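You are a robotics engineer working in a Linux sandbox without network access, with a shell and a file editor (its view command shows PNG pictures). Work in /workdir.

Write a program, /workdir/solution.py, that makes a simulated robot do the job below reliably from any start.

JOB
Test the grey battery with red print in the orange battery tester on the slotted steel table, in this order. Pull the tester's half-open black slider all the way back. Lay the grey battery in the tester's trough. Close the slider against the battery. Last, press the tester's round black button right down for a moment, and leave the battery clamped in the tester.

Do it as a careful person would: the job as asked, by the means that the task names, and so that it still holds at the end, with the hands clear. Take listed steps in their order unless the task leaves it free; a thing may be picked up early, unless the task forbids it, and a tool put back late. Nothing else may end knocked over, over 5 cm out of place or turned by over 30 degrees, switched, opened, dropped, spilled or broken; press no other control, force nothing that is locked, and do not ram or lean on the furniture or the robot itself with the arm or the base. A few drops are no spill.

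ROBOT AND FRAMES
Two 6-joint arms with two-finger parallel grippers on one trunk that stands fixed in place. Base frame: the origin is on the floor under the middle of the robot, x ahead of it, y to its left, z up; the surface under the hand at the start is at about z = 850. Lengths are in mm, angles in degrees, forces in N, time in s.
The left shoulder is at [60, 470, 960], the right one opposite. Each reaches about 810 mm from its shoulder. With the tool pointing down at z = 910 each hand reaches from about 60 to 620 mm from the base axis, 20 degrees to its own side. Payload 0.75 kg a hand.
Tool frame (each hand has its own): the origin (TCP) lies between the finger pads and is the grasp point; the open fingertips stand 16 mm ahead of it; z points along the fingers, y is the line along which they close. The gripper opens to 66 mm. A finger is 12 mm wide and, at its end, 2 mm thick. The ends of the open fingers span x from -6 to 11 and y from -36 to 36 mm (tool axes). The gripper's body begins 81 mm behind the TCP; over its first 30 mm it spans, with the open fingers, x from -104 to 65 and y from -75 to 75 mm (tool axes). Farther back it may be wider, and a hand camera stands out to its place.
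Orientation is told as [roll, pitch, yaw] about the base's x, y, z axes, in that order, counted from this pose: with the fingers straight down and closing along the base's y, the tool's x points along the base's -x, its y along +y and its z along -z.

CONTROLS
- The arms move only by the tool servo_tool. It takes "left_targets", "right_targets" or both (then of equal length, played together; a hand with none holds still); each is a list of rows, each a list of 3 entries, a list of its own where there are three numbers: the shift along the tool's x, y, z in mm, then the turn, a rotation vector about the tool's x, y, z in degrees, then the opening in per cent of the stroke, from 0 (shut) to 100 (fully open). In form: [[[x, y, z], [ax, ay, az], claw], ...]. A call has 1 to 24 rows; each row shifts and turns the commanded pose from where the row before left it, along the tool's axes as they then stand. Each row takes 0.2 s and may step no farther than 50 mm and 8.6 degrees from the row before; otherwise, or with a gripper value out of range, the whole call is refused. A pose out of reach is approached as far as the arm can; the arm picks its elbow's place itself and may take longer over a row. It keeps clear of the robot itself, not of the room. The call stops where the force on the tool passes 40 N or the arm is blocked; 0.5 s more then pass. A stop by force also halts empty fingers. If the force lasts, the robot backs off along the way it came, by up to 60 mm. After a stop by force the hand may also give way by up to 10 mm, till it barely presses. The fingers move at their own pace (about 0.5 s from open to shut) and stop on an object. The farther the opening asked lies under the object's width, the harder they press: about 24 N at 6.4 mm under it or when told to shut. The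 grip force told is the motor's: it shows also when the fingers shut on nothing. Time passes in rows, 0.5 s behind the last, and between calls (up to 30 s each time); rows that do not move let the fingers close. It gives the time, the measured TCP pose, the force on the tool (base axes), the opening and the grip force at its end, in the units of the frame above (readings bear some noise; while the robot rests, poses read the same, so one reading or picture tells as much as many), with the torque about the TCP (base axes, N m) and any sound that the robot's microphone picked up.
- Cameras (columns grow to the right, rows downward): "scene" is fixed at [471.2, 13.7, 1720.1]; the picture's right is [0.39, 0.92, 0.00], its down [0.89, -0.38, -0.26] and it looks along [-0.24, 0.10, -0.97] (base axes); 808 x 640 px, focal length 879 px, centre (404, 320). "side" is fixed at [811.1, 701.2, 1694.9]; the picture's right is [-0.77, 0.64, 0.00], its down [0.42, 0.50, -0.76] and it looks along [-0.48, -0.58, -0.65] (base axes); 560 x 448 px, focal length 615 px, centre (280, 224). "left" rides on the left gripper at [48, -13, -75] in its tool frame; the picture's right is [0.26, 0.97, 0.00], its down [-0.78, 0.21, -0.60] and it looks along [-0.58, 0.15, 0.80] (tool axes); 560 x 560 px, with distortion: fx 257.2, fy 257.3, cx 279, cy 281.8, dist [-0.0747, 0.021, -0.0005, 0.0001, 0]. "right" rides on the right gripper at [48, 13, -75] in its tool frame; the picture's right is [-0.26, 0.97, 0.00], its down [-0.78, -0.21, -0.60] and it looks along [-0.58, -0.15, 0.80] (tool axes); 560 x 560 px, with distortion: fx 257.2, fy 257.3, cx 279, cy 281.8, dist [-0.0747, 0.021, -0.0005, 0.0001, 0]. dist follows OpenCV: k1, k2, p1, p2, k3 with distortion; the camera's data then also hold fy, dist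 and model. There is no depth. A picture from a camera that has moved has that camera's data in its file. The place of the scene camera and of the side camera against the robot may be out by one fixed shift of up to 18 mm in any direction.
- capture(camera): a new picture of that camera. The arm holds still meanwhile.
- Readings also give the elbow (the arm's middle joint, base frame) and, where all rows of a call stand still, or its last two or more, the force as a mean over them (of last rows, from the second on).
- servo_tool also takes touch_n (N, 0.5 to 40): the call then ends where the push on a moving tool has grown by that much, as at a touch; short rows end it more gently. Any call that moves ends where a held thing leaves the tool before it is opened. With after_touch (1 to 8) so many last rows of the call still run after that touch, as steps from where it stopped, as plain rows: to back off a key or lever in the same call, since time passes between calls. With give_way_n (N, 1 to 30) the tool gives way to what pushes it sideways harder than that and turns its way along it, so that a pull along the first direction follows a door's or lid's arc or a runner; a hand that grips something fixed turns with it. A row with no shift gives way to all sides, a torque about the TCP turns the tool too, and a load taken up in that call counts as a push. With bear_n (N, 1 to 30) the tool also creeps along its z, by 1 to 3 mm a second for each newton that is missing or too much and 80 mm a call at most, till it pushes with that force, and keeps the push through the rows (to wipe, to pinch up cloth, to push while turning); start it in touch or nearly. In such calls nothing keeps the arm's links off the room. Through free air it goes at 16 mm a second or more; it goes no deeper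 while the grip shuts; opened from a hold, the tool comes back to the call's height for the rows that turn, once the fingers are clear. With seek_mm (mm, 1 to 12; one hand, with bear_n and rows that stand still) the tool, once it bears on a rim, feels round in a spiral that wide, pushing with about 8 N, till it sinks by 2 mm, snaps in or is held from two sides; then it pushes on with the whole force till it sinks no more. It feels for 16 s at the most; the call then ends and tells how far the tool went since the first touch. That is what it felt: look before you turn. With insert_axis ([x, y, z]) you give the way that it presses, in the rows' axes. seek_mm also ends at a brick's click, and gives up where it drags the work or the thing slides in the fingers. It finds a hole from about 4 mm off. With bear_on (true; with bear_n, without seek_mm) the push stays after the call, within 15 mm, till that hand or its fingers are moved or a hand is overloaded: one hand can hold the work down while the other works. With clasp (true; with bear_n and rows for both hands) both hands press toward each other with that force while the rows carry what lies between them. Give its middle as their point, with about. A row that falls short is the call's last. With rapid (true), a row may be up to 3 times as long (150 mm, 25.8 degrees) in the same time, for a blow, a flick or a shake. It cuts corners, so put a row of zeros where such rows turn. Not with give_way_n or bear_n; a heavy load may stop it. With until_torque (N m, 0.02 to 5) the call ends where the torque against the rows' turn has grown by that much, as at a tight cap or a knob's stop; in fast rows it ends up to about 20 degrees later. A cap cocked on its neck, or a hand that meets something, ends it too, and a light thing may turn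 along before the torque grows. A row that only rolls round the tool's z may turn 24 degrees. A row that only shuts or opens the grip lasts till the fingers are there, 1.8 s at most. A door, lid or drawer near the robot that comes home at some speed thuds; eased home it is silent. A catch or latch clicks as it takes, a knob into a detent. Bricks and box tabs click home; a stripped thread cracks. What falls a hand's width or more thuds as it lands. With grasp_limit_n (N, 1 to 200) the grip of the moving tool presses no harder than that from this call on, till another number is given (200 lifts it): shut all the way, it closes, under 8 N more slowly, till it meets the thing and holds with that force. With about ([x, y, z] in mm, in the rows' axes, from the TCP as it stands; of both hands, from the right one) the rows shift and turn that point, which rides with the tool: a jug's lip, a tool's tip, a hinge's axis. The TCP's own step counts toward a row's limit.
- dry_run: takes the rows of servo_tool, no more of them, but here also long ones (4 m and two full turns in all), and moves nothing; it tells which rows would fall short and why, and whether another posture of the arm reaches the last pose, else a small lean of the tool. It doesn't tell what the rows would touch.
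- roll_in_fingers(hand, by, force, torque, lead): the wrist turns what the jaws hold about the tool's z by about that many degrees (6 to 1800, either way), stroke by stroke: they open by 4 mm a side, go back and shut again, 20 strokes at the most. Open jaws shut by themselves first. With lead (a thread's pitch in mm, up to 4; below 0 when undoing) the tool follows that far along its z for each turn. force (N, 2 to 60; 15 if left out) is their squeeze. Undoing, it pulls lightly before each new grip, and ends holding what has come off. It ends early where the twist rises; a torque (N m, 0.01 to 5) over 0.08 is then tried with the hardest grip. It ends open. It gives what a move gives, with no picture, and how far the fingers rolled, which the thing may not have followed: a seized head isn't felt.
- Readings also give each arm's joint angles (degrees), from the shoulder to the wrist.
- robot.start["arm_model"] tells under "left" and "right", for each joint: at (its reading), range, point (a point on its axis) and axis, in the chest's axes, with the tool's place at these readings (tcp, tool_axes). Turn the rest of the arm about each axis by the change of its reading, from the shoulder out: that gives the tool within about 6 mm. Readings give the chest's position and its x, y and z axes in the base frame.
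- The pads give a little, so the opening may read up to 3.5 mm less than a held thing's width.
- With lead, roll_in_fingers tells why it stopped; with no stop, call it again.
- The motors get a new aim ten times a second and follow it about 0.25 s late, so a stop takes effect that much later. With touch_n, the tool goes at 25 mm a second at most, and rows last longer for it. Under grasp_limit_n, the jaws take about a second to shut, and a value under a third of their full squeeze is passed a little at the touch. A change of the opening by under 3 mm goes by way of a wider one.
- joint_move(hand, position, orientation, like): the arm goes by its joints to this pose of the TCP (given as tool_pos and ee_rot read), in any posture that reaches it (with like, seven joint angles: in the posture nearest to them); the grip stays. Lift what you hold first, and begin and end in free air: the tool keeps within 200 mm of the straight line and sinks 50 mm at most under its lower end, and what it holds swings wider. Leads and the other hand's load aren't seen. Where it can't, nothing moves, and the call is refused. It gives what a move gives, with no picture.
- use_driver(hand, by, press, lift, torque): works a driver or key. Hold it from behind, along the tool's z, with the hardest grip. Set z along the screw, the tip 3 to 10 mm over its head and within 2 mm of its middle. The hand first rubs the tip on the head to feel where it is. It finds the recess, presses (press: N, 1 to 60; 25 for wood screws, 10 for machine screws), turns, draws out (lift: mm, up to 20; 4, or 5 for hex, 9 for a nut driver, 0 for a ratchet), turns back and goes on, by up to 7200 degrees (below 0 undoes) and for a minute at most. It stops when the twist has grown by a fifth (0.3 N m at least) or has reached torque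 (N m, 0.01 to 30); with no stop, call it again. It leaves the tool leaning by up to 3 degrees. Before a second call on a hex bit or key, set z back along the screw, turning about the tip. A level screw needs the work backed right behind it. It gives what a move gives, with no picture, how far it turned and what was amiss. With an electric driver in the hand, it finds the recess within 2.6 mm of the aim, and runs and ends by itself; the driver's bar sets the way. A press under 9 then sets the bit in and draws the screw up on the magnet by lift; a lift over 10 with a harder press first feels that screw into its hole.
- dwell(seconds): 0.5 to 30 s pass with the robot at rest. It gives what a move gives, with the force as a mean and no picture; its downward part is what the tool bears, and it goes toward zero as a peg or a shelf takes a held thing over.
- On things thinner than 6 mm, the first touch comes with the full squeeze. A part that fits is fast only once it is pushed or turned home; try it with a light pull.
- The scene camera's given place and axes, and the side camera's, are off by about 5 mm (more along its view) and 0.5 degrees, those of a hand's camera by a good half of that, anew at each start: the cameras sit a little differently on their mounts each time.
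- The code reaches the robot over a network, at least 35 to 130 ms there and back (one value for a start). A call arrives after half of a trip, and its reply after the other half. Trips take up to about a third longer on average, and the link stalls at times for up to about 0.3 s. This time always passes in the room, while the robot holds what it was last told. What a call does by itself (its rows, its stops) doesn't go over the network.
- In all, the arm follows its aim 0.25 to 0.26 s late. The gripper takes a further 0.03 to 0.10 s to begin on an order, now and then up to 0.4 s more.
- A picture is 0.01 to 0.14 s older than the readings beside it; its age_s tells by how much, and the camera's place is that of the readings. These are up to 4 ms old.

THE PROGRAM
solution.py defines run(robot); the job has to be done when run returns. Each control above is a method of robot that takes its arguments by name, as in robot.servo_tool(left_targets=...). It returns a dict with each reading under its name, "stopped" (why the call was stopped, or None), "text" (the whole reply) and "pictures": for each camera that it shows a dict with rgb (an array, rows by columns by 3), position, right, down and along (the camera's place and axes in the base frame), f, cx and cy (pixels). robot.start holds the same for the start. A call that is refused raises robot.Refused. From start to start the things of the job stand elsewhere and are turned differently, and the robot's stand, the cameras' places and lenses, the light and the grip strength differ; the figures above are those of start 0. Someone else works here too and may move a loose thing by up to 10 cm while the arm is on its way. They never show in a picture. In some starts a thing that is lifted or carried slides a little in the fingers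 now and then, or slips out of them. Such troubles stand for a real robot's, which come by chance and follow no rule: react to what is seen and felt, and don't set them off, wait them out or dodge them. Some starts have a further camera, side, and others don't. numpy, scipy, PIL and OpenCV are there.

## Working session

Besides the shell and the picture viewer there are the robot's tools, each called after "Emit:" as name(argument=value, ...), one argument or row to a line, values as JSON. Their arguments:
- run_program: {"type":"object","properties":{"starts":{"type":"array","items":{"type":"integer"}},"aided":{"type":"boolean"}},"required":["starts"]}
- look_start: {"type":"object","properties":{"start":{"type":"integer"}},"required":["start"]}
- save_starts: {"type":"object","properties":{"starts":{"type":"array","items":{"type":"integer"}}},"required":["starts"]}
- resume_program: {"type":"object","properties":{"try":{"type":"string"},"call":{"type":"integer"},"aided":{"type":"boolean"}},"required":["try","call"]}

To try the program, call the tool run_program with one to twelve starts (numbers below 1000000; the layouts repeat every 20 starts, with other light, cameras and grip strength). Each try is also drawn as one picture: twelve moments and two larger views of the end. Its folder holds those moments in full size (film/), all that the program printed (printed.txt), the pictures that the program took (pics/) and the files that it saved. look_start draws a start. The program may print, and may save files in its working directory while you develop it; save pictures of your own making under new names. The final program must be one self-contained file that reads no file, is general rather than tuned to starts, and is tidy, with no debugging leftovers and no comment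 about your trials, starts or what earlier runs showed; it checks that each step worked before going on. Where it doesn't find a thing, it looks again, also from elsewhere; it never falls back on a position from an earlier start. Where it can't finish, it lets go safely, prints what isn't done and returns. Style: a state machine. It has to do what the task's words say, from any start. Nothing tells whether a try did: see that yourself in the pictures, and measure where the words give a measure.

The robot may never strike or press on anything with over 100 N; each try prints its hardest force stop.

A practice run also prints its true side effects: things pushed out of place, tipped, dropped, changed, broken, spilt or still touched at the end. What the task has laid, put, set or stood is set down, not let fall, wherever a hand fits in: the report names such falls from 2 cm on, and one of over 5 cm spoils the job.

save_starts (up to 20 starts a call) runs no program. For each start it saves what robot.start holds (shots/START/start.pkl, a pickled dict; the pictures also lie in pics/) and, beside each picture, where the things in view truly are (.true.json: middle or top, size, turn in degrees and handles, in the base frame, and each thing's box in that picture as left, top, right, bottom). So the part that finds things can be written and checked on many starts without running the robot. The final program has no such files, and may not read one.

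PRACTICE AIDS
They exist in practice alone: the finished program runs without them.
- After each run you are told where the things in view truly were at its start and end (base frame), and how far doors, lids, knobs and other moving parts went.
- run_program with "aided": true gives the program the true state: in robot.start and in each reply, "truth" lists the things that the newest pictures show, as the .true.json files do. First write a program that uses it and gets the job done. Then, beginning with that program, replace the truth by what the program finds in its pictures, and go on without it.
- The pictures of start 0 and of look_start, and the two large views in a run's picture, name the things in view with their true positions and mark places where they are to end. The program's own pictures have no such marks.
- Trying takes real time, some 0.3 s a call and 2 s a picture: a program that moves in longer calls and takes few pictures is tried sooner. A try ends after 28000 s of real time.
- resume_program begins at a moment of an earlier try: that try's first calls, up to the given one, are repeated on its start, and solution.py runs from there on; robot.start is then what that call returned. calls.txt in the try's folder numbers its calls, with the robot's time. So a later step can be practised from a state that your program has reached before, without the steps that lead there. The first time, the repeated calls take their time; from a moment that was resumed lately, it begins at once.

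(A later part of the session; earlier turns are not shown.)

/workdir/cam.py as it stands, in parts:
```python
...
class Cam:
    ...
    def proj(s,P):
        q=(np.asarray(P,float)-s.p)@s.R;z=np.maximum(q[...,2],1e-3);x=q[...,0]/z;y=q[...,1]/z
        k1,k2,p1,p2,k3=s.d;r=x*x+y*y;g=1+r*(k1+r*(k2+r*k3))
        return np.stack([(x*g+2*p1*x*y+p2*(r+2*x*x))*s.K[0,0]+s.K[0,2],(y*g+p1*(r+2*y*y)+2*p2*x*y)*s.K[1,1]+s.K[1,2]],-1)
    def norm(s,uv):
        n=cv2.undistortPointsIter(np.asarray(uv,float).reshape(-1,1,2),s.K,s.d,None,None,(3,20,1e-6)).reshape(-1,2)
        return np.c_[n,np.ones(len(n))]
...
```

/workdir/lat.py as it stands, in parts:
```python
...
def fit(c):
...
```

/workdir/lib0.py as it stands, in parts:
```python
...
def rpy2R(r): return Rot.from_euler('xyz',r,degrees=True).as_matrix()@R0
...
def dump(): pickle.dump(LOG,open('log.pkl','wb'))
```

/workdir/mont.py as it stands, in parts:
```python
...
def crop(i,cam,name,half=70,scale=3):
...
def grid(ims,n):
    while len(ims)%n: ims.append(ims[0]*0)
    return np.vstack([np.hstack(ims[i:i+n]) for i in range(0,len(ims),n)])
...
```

View /workdir/v/a.png

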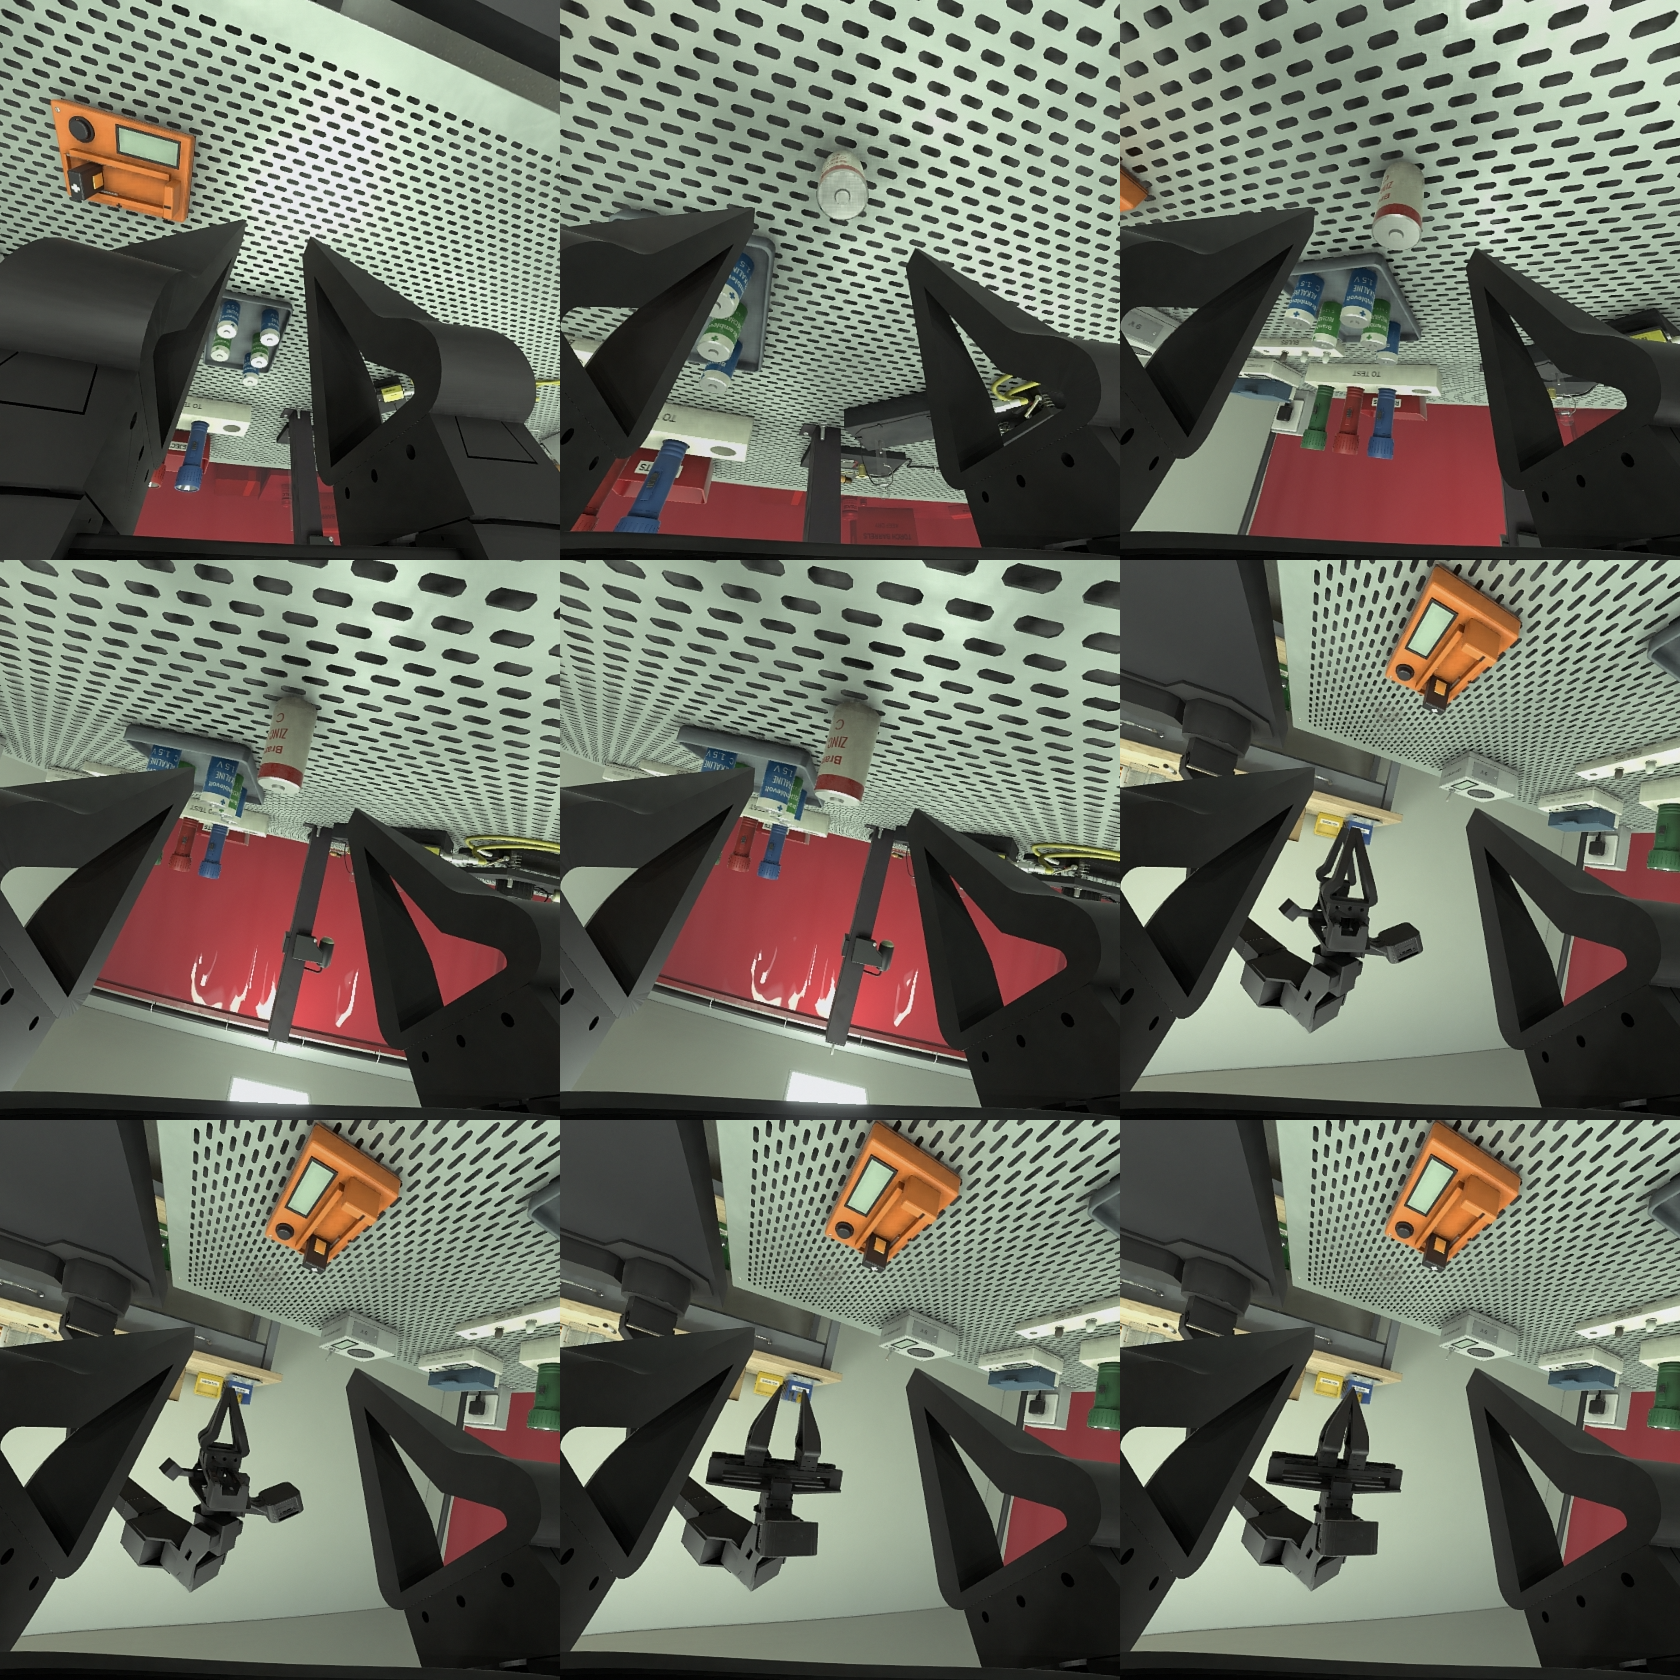

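```bash
cd /workdir; cat > tips.py <<'E'
from cam import *
from lib0 import rpy2R
from mont import grid
def toolcam(s,h,pic=None):
    c=Cam(pic or s['pictures'][h]);R=rpy2R(s[h+'_ee_rot']);c.p=R.T@(c.p-s[h+'_tool_pos']);c.R=R.T@c.R;return c
if __name__=='__main__':
    np.set_printoptions(suppress=True,linewidth=200,precision=2)
    ims=[]
    for i in range(20):
        s=pickle.load(open(f'shots/{i}/start.pkl','rb'))
        print(i,[(toolcam(s,h).p,toolcam(s,h).R[:,2],s['pictures'][h]['f'],s[h+'_gripper_width']) for h in('left','right')]) if i<5 else 0
        if i in(0,1,2):
          for h in ('right','left'):
            c=toolcam(s,h)
            for sg in(-1,1):
                # rectify onto the finger's inner face, y=+-33
                X,Z=np.meshgrid(np.arange(-25,35,.2),np.arange(25,-55,-.2))
                uv=c.proj(np.stack([X,X*0+sg*33,Z],-1)).astype(np.float32)
                im=cv2.remap(c.rgb,uv[...,0],uv[...,1],cv2.INTER_CUBIC);im=(255*(im/255)**.5).astype(np.uint8)
                for x in range(-20,35,10): cv2.line(im,((x+25)*5,0),((x+25)*5,400),(255,0,0) if x else (0,0,255))
                for z in range(20,-55,-10): cv2.line(im,(0,(25-z)*5),(300,(25-z)*5),(255,0,0) if z else (0,0,255))
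                ims.append(im)
    cv2.imwrite('v/a.png',grid(ims,4)[...,::-1])
E
python3 tips.py
```

```text
0 [(array([ 48.23, -12.66, -75.34]), array([-0.58,  0.15,  0.8 ]), 257.2, 66.1), (array([ 48.69,  11.99, -74.2 ]), array([-0.58, -0.15,  0.8 ]), 257.2, 66.0)]
1 [(array([ 47.66, -12.51, -75.27]), array([-0.58,  0.15,  0.8 ]), 257.2, 66.1), (array([ 49.35,  13.2 , -74.16]), array([-0.58, -0.15,  0.8 ]), 257.2, 66.2)]
2 [(array([ 47.9 , -13.1 , -75.11]), array([-0.58,  0.15,  0.8 ]), 257.2, 66.2), (array([ 48.46,  13.84, -74.17]), array([-0.58, -0.15,  0.8 ]), 257.2, 65.8)]
3 [(array([ 48.33, -13.  , -75.22]), array([-0.58,  0.15,  0.8 ]), 257.2, 66.1), (array([ 46.99,  12.54, -73.69]), array([-0.58, -0.15,  0.8 ]), 257.2, 66.0)]
4 [(array([ 48.19, -12.55, -75.03]), array([-0.58,  0.15,  0.8 ]), 257.2, 65.9), (array([ 48.38,  11.64, -74.34]), array([-0.58, -0.15,  0.8 ]), 257.2, 65.9)]
```

View /workdir/v/a.png

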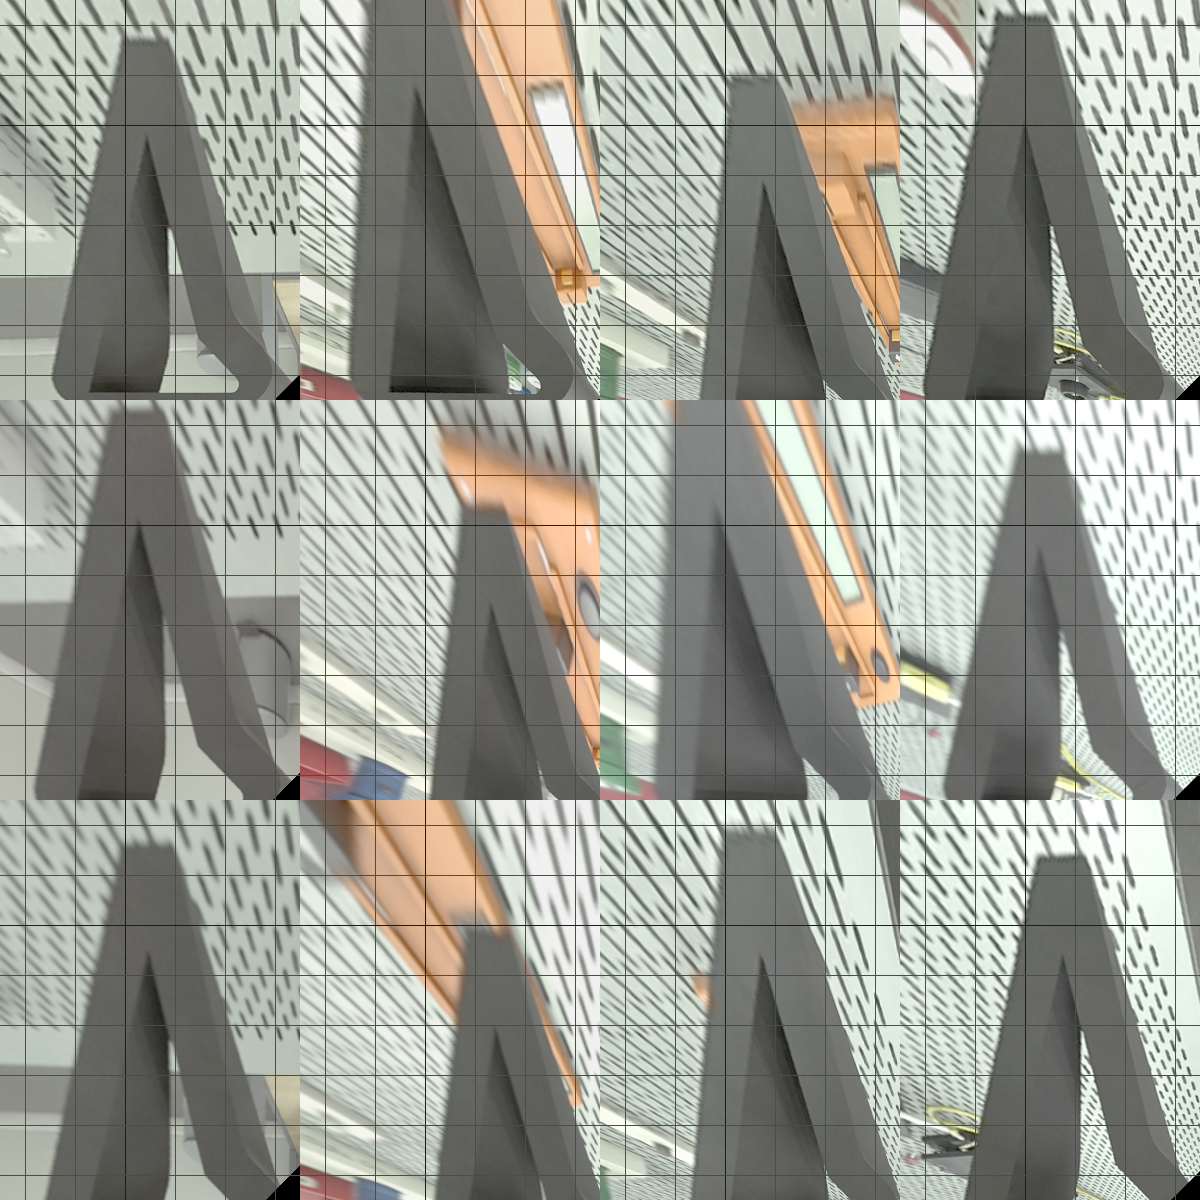

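```bash
cd /workdir; cat > fing.py <<'E'
from tips import *
from scipy.ndimage import map_coordinates as mc
import copy
np.set_printoptions(suppress=True,linewidth=200,precision=2)
C=[]
for i in range(20):
    s=pickle.load(open(f'shots/{i}/start.pkl','rb'))
    for h in('left','right'):
        c=toolcam(s,h);c.g=cv2.GaussianBlur(c.rgb[...,1].astype(np.float32),(0,0),.7);c.w=s[h+'_gripper_width'];C.append(c)
# lines: (A,B, inward direction)
M=np.array([[[-1,33,16],[-13,33,-45]],[[9,35,16],[19,45,-20]],[[-1,34,16],[9,34,16]]],float)
INS=np.array([[1,0,0],[-1,0,0],[0,0,-1.]])
T=[np.linspace(.06,.95,30),np.linspace(.08,.95,24),np.linspace(.2,.8,5)]
def samples(c,M,x):
    d=copy.copy(c);d.p=c.p+x[:3];d.R=Rot.from_rotvec(x[3:]).as_matrix()@c.R;U=[];N=[]
    for sg in(-1,1):
        for m,ins,t in zip(M,INS,T):
            m=m*[1,sg,1];P=m[0]+t[:,None]*(m[1]-m[0]);u=d.proj(P);e=d.proj(P+.01*(m[1]-m[0]))-u
            n=np.c_[-e[:,1],e[:,0]];n/=np.linalg.norm(n,axis=1)[:,None]
            n*=-np.sign(((d.proj(P+ins)-u)*n).sum(1))[:,None];U.append(u);N.append(n)
    return np.vstack(U),np.vstack(N)
def meas(c,u,n,r):
    s=np.arange(-r,r+.01,.25);q=u[:,None]+s[None,:,None]*n[:,None];v=mc(c.g,[q[...,1],q[...,0]],order=1)
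    fing=np.median(v[:,0]);thr=(np.percentile(v,92,axis=1)+v[:,0])/2
    k=(v>thr[:,None]).argmax(1);k=np.maximum(k,1);i=np.arange(len(k));f=(thr-v[i,k-1])/np.maximum(v[i,k]-v[i,k-1],1e-3)
    return u+(s[k-1]+.25*np.clip(f,0,1))[:,None]*n,(thr-v[:,0]>25)&(v[:,0]<fing+25)
X=np.zeros((len(C),6));PR=np.r_[[1/3]*3,[1/.005]*3]
for it,r in enumerate([25,20,12,8,5,4,4]):
    O=[]
    for j,c in enumerate(C):
        for k in range(2):
            u,n=samples(c,M,X[j]);m,ok=meas(c,u,n,r)
            def res(x,M=M,c=c,m=m,ok=ok):
                u,n=samples(c,M,x);return np.r_[((m-u)*n).sum(1)*ok,x*PR*2]
            X[j]=least_squares(res,X[j],loss='cauchy',f_scale=r/8,x_scale=1/PR,max_nfev=8).x
        O.append(res)
    if it<1: continue
    free=[(0,0,0),(0,1,0),(0,1,1),(1,0,0),(1,0,1),(1,1,0),(1,1,1),(2,0,1)]
    A=np.zeros((len(free),)*2);b=np.zeros(len(free));E=[]
    def mod(M,d):
        M=M.copy()
        for f,v in zip(free,d):M[f]+=v
        M[2,1,1]=M[2,0,1];M[2,0,0]=M[0,0,0];M[2,1,0]=M[1,0,0];return M
    for j,res in enumerate(O):
        r0=res(X[j],M);w=1/np.sqrt(1+(r0/(r/8))**2);w[-6:]=1;E.append(np.median(abs(r0[:-6])))
        Jx=np.array([(res(X[j]+e/PR*.01,M)-r0)/.01 for e in np.eye(6)]).T*w[:,None]
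        Jm=np.array([(res(X[j],mod(M,e*.01))-r0)/.01 for e in np.eye(len(free))]).T*w[:,None]
        Pj=np.eye(len(r0))-Jx@np.linalg.pinv(Jx);A+=Jm.T@Pj@Jm;b+=Jm.T@Pj@(r0*w)
    M=mod(M,-np.linalg.solve(A+.1*np.eye(len(b)),b));print(it,np.median(E).round(2),M.ravel())
print(X[:,:3].mean(0),X[:,:3].std(0),np.degrees(X[:,3:]).std(0));print(X[::2,:3].mean(0),X[1::2,:3].mean(0));print(np.array(E))
pickle.dump((M,X),open('v/fing.pkl','wb'))
ims=[]
for j in (0,1,3,5):
    im=cv2.resize(C[j].rgb[180:480,100:460],None,fx=2,fy=2)
    for u in samples(C[j],M,X[j])[0]: cv2.circle(im,tuple(np.round((u-[100,180])*2+.5).astype(int)),1,(255,0,0),-1)
    ims.append(im)
cv2.imwrite('v/a.png',grid(ims,2)[...,::-1])
E
time python3 fing.py
```

```text
1 0.81 [ -0.74  33.    16.   -23.1   39.12 -45.     8.75  36.55  16.    16.13  53.58 -20.    -0.74  33.01  16.     8.75  33.01  16.  ]
2 0.35 [ -0.86  33.    16.   -22.07  38.73 -45.     8.9   35.66  16.    16.34  51.09 -20.    -0.86  32.99  16.     8.9   32.99  16.  ]
3 0.23 [ -0.8   33.    16.   -22.01  38.71 -45.     8.84  36.13  16.    16.42  50.67 -20.    -0.8   32.99  16.     8.84  32.99  16.  ]
4 0.17 [ -0.72  33.    16.   -21.95  38.69 -45.     8.84  36.15  16.    16.42  50.55 -20.    -0.72  33.02  16.     8.84  33.02  16.  ]
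5 0.14 [ -0.68  33.    16.   -21.96  38.7  -45.     8.83  36.17  16.    16.4   50.55 -20.    -0.68  33.03  16.     8.83  33.03  16.  ]
6 0.13 [ -0.67  33.    16.   -21.96  38.7  -45.     8.83  36.18  16.    16.4   50.54 -20.    -0.67  33.02  16.     8.83  33.02  16.  ]
[0.03 0.14 0.14] [2.7  2.06 4.11] [0.15 0.15 0.15]
[0.17 0.81 1.21] [-0.12 -0.53 -0.94]
[0.13 0.08 0.19 0.07 0.16 0.19 0.22 0.14 0.17 0.02 0.13 0.18 0.2  0.09 0.15 0.05 0.16 0.03 0.17 0.04 0.16 0.01 0.2  0.02 0.13 0.09 0.14 0.13 0.15 0.05 0.19 0.12 0.19 0.09 0.16 0.06 0.17 0.1  0.11
 0.1 ]
real	0m28.991s
user	0m27.444s
sys	0m1.488s
```

View /workdir/v/a.png

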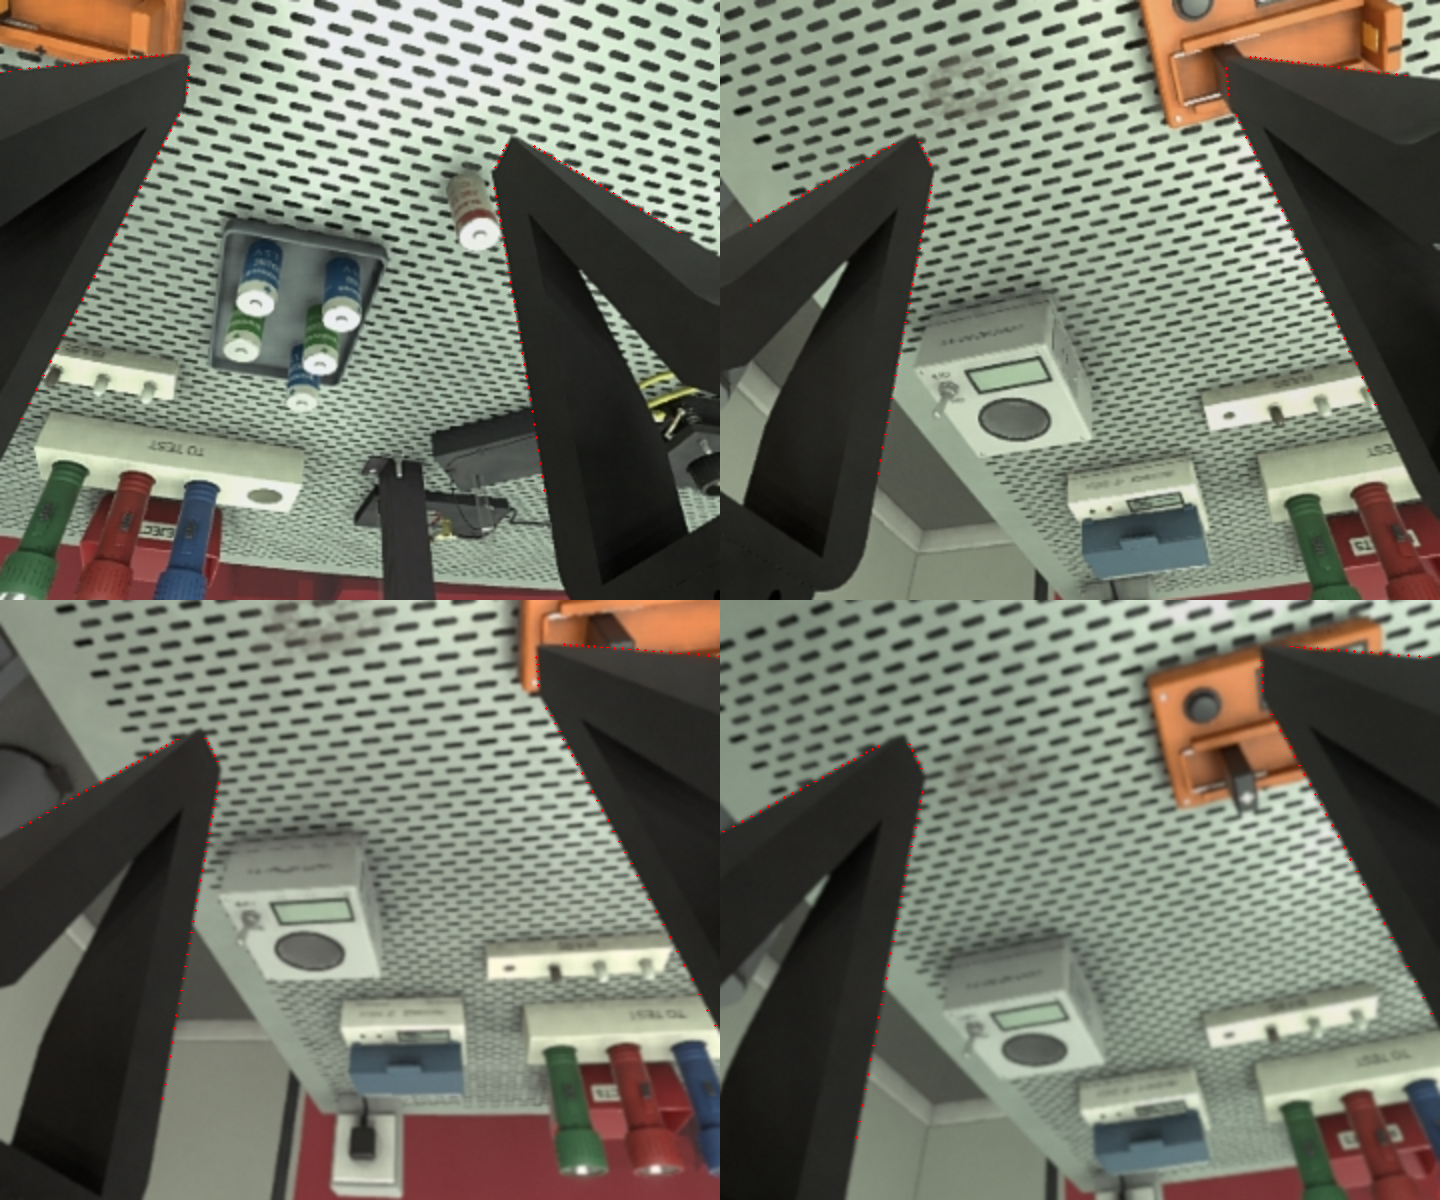

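```bash
cd /workdir; cat > bat0.py <<'E'
from lat import *
from mont import crop,grid
L=pickle.load(open('runs/003_start0/log.pkl','rb'))
C=[Cam(l['rep']['pictures']['left']) for l in L if l.get('cam')=='left'][2:7]
ims=[]
for c in [C[1],C[2],C[4]]:
    print(fit(c)[:3],c.p)
    u=np.round(c.proj([454,218,875])).astype(int);ims.append(cv2.resize(c.rgb[u[1]-75:u[1]+75,u[0]-75:u[0]+75],(600,600),interpolation=cv2.INTER_CUBIC))
top=np.hstack(ims)
sm=grid([cv2.resize(crop(i,'left','zinc carbon battery',30,3),(180,180)) for i in range(20)]+[cv2.resize(crop(i,'scene','zinc carbon battery',30,3),(180,180)) for i in range(10)],10)
cv2.imwrite('v/a.png',np.vstack([top,sm])[...,::-1])
E
python3 bat0.py
```

```text
(np.int64(495), 535, array([ 1.66687143e-03, -9.60392048e-03,  2.46667384e-02,  8.77765735e-01,
        4.18677707e+02,  2.15172547e+02])) [ 416.2         206.4        1022.87776573]
(np.int64(289), 326, array([-6.62809040e-03, -5.67934929e-03,  2.23816914e-02,  5.54665909e-01,
        4.08393711e+02,  2.45464044e+02])) [367.6        251.4        993.05466591]
(np.int64(186), 216, array([-1.94923250e-02,  3.01697901e-03,  8.41805348e-03, -5.48780861e-01,
        4.00470919e+02,  2.56814698e+02])) [324.9        226.7        928.35121914]
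```

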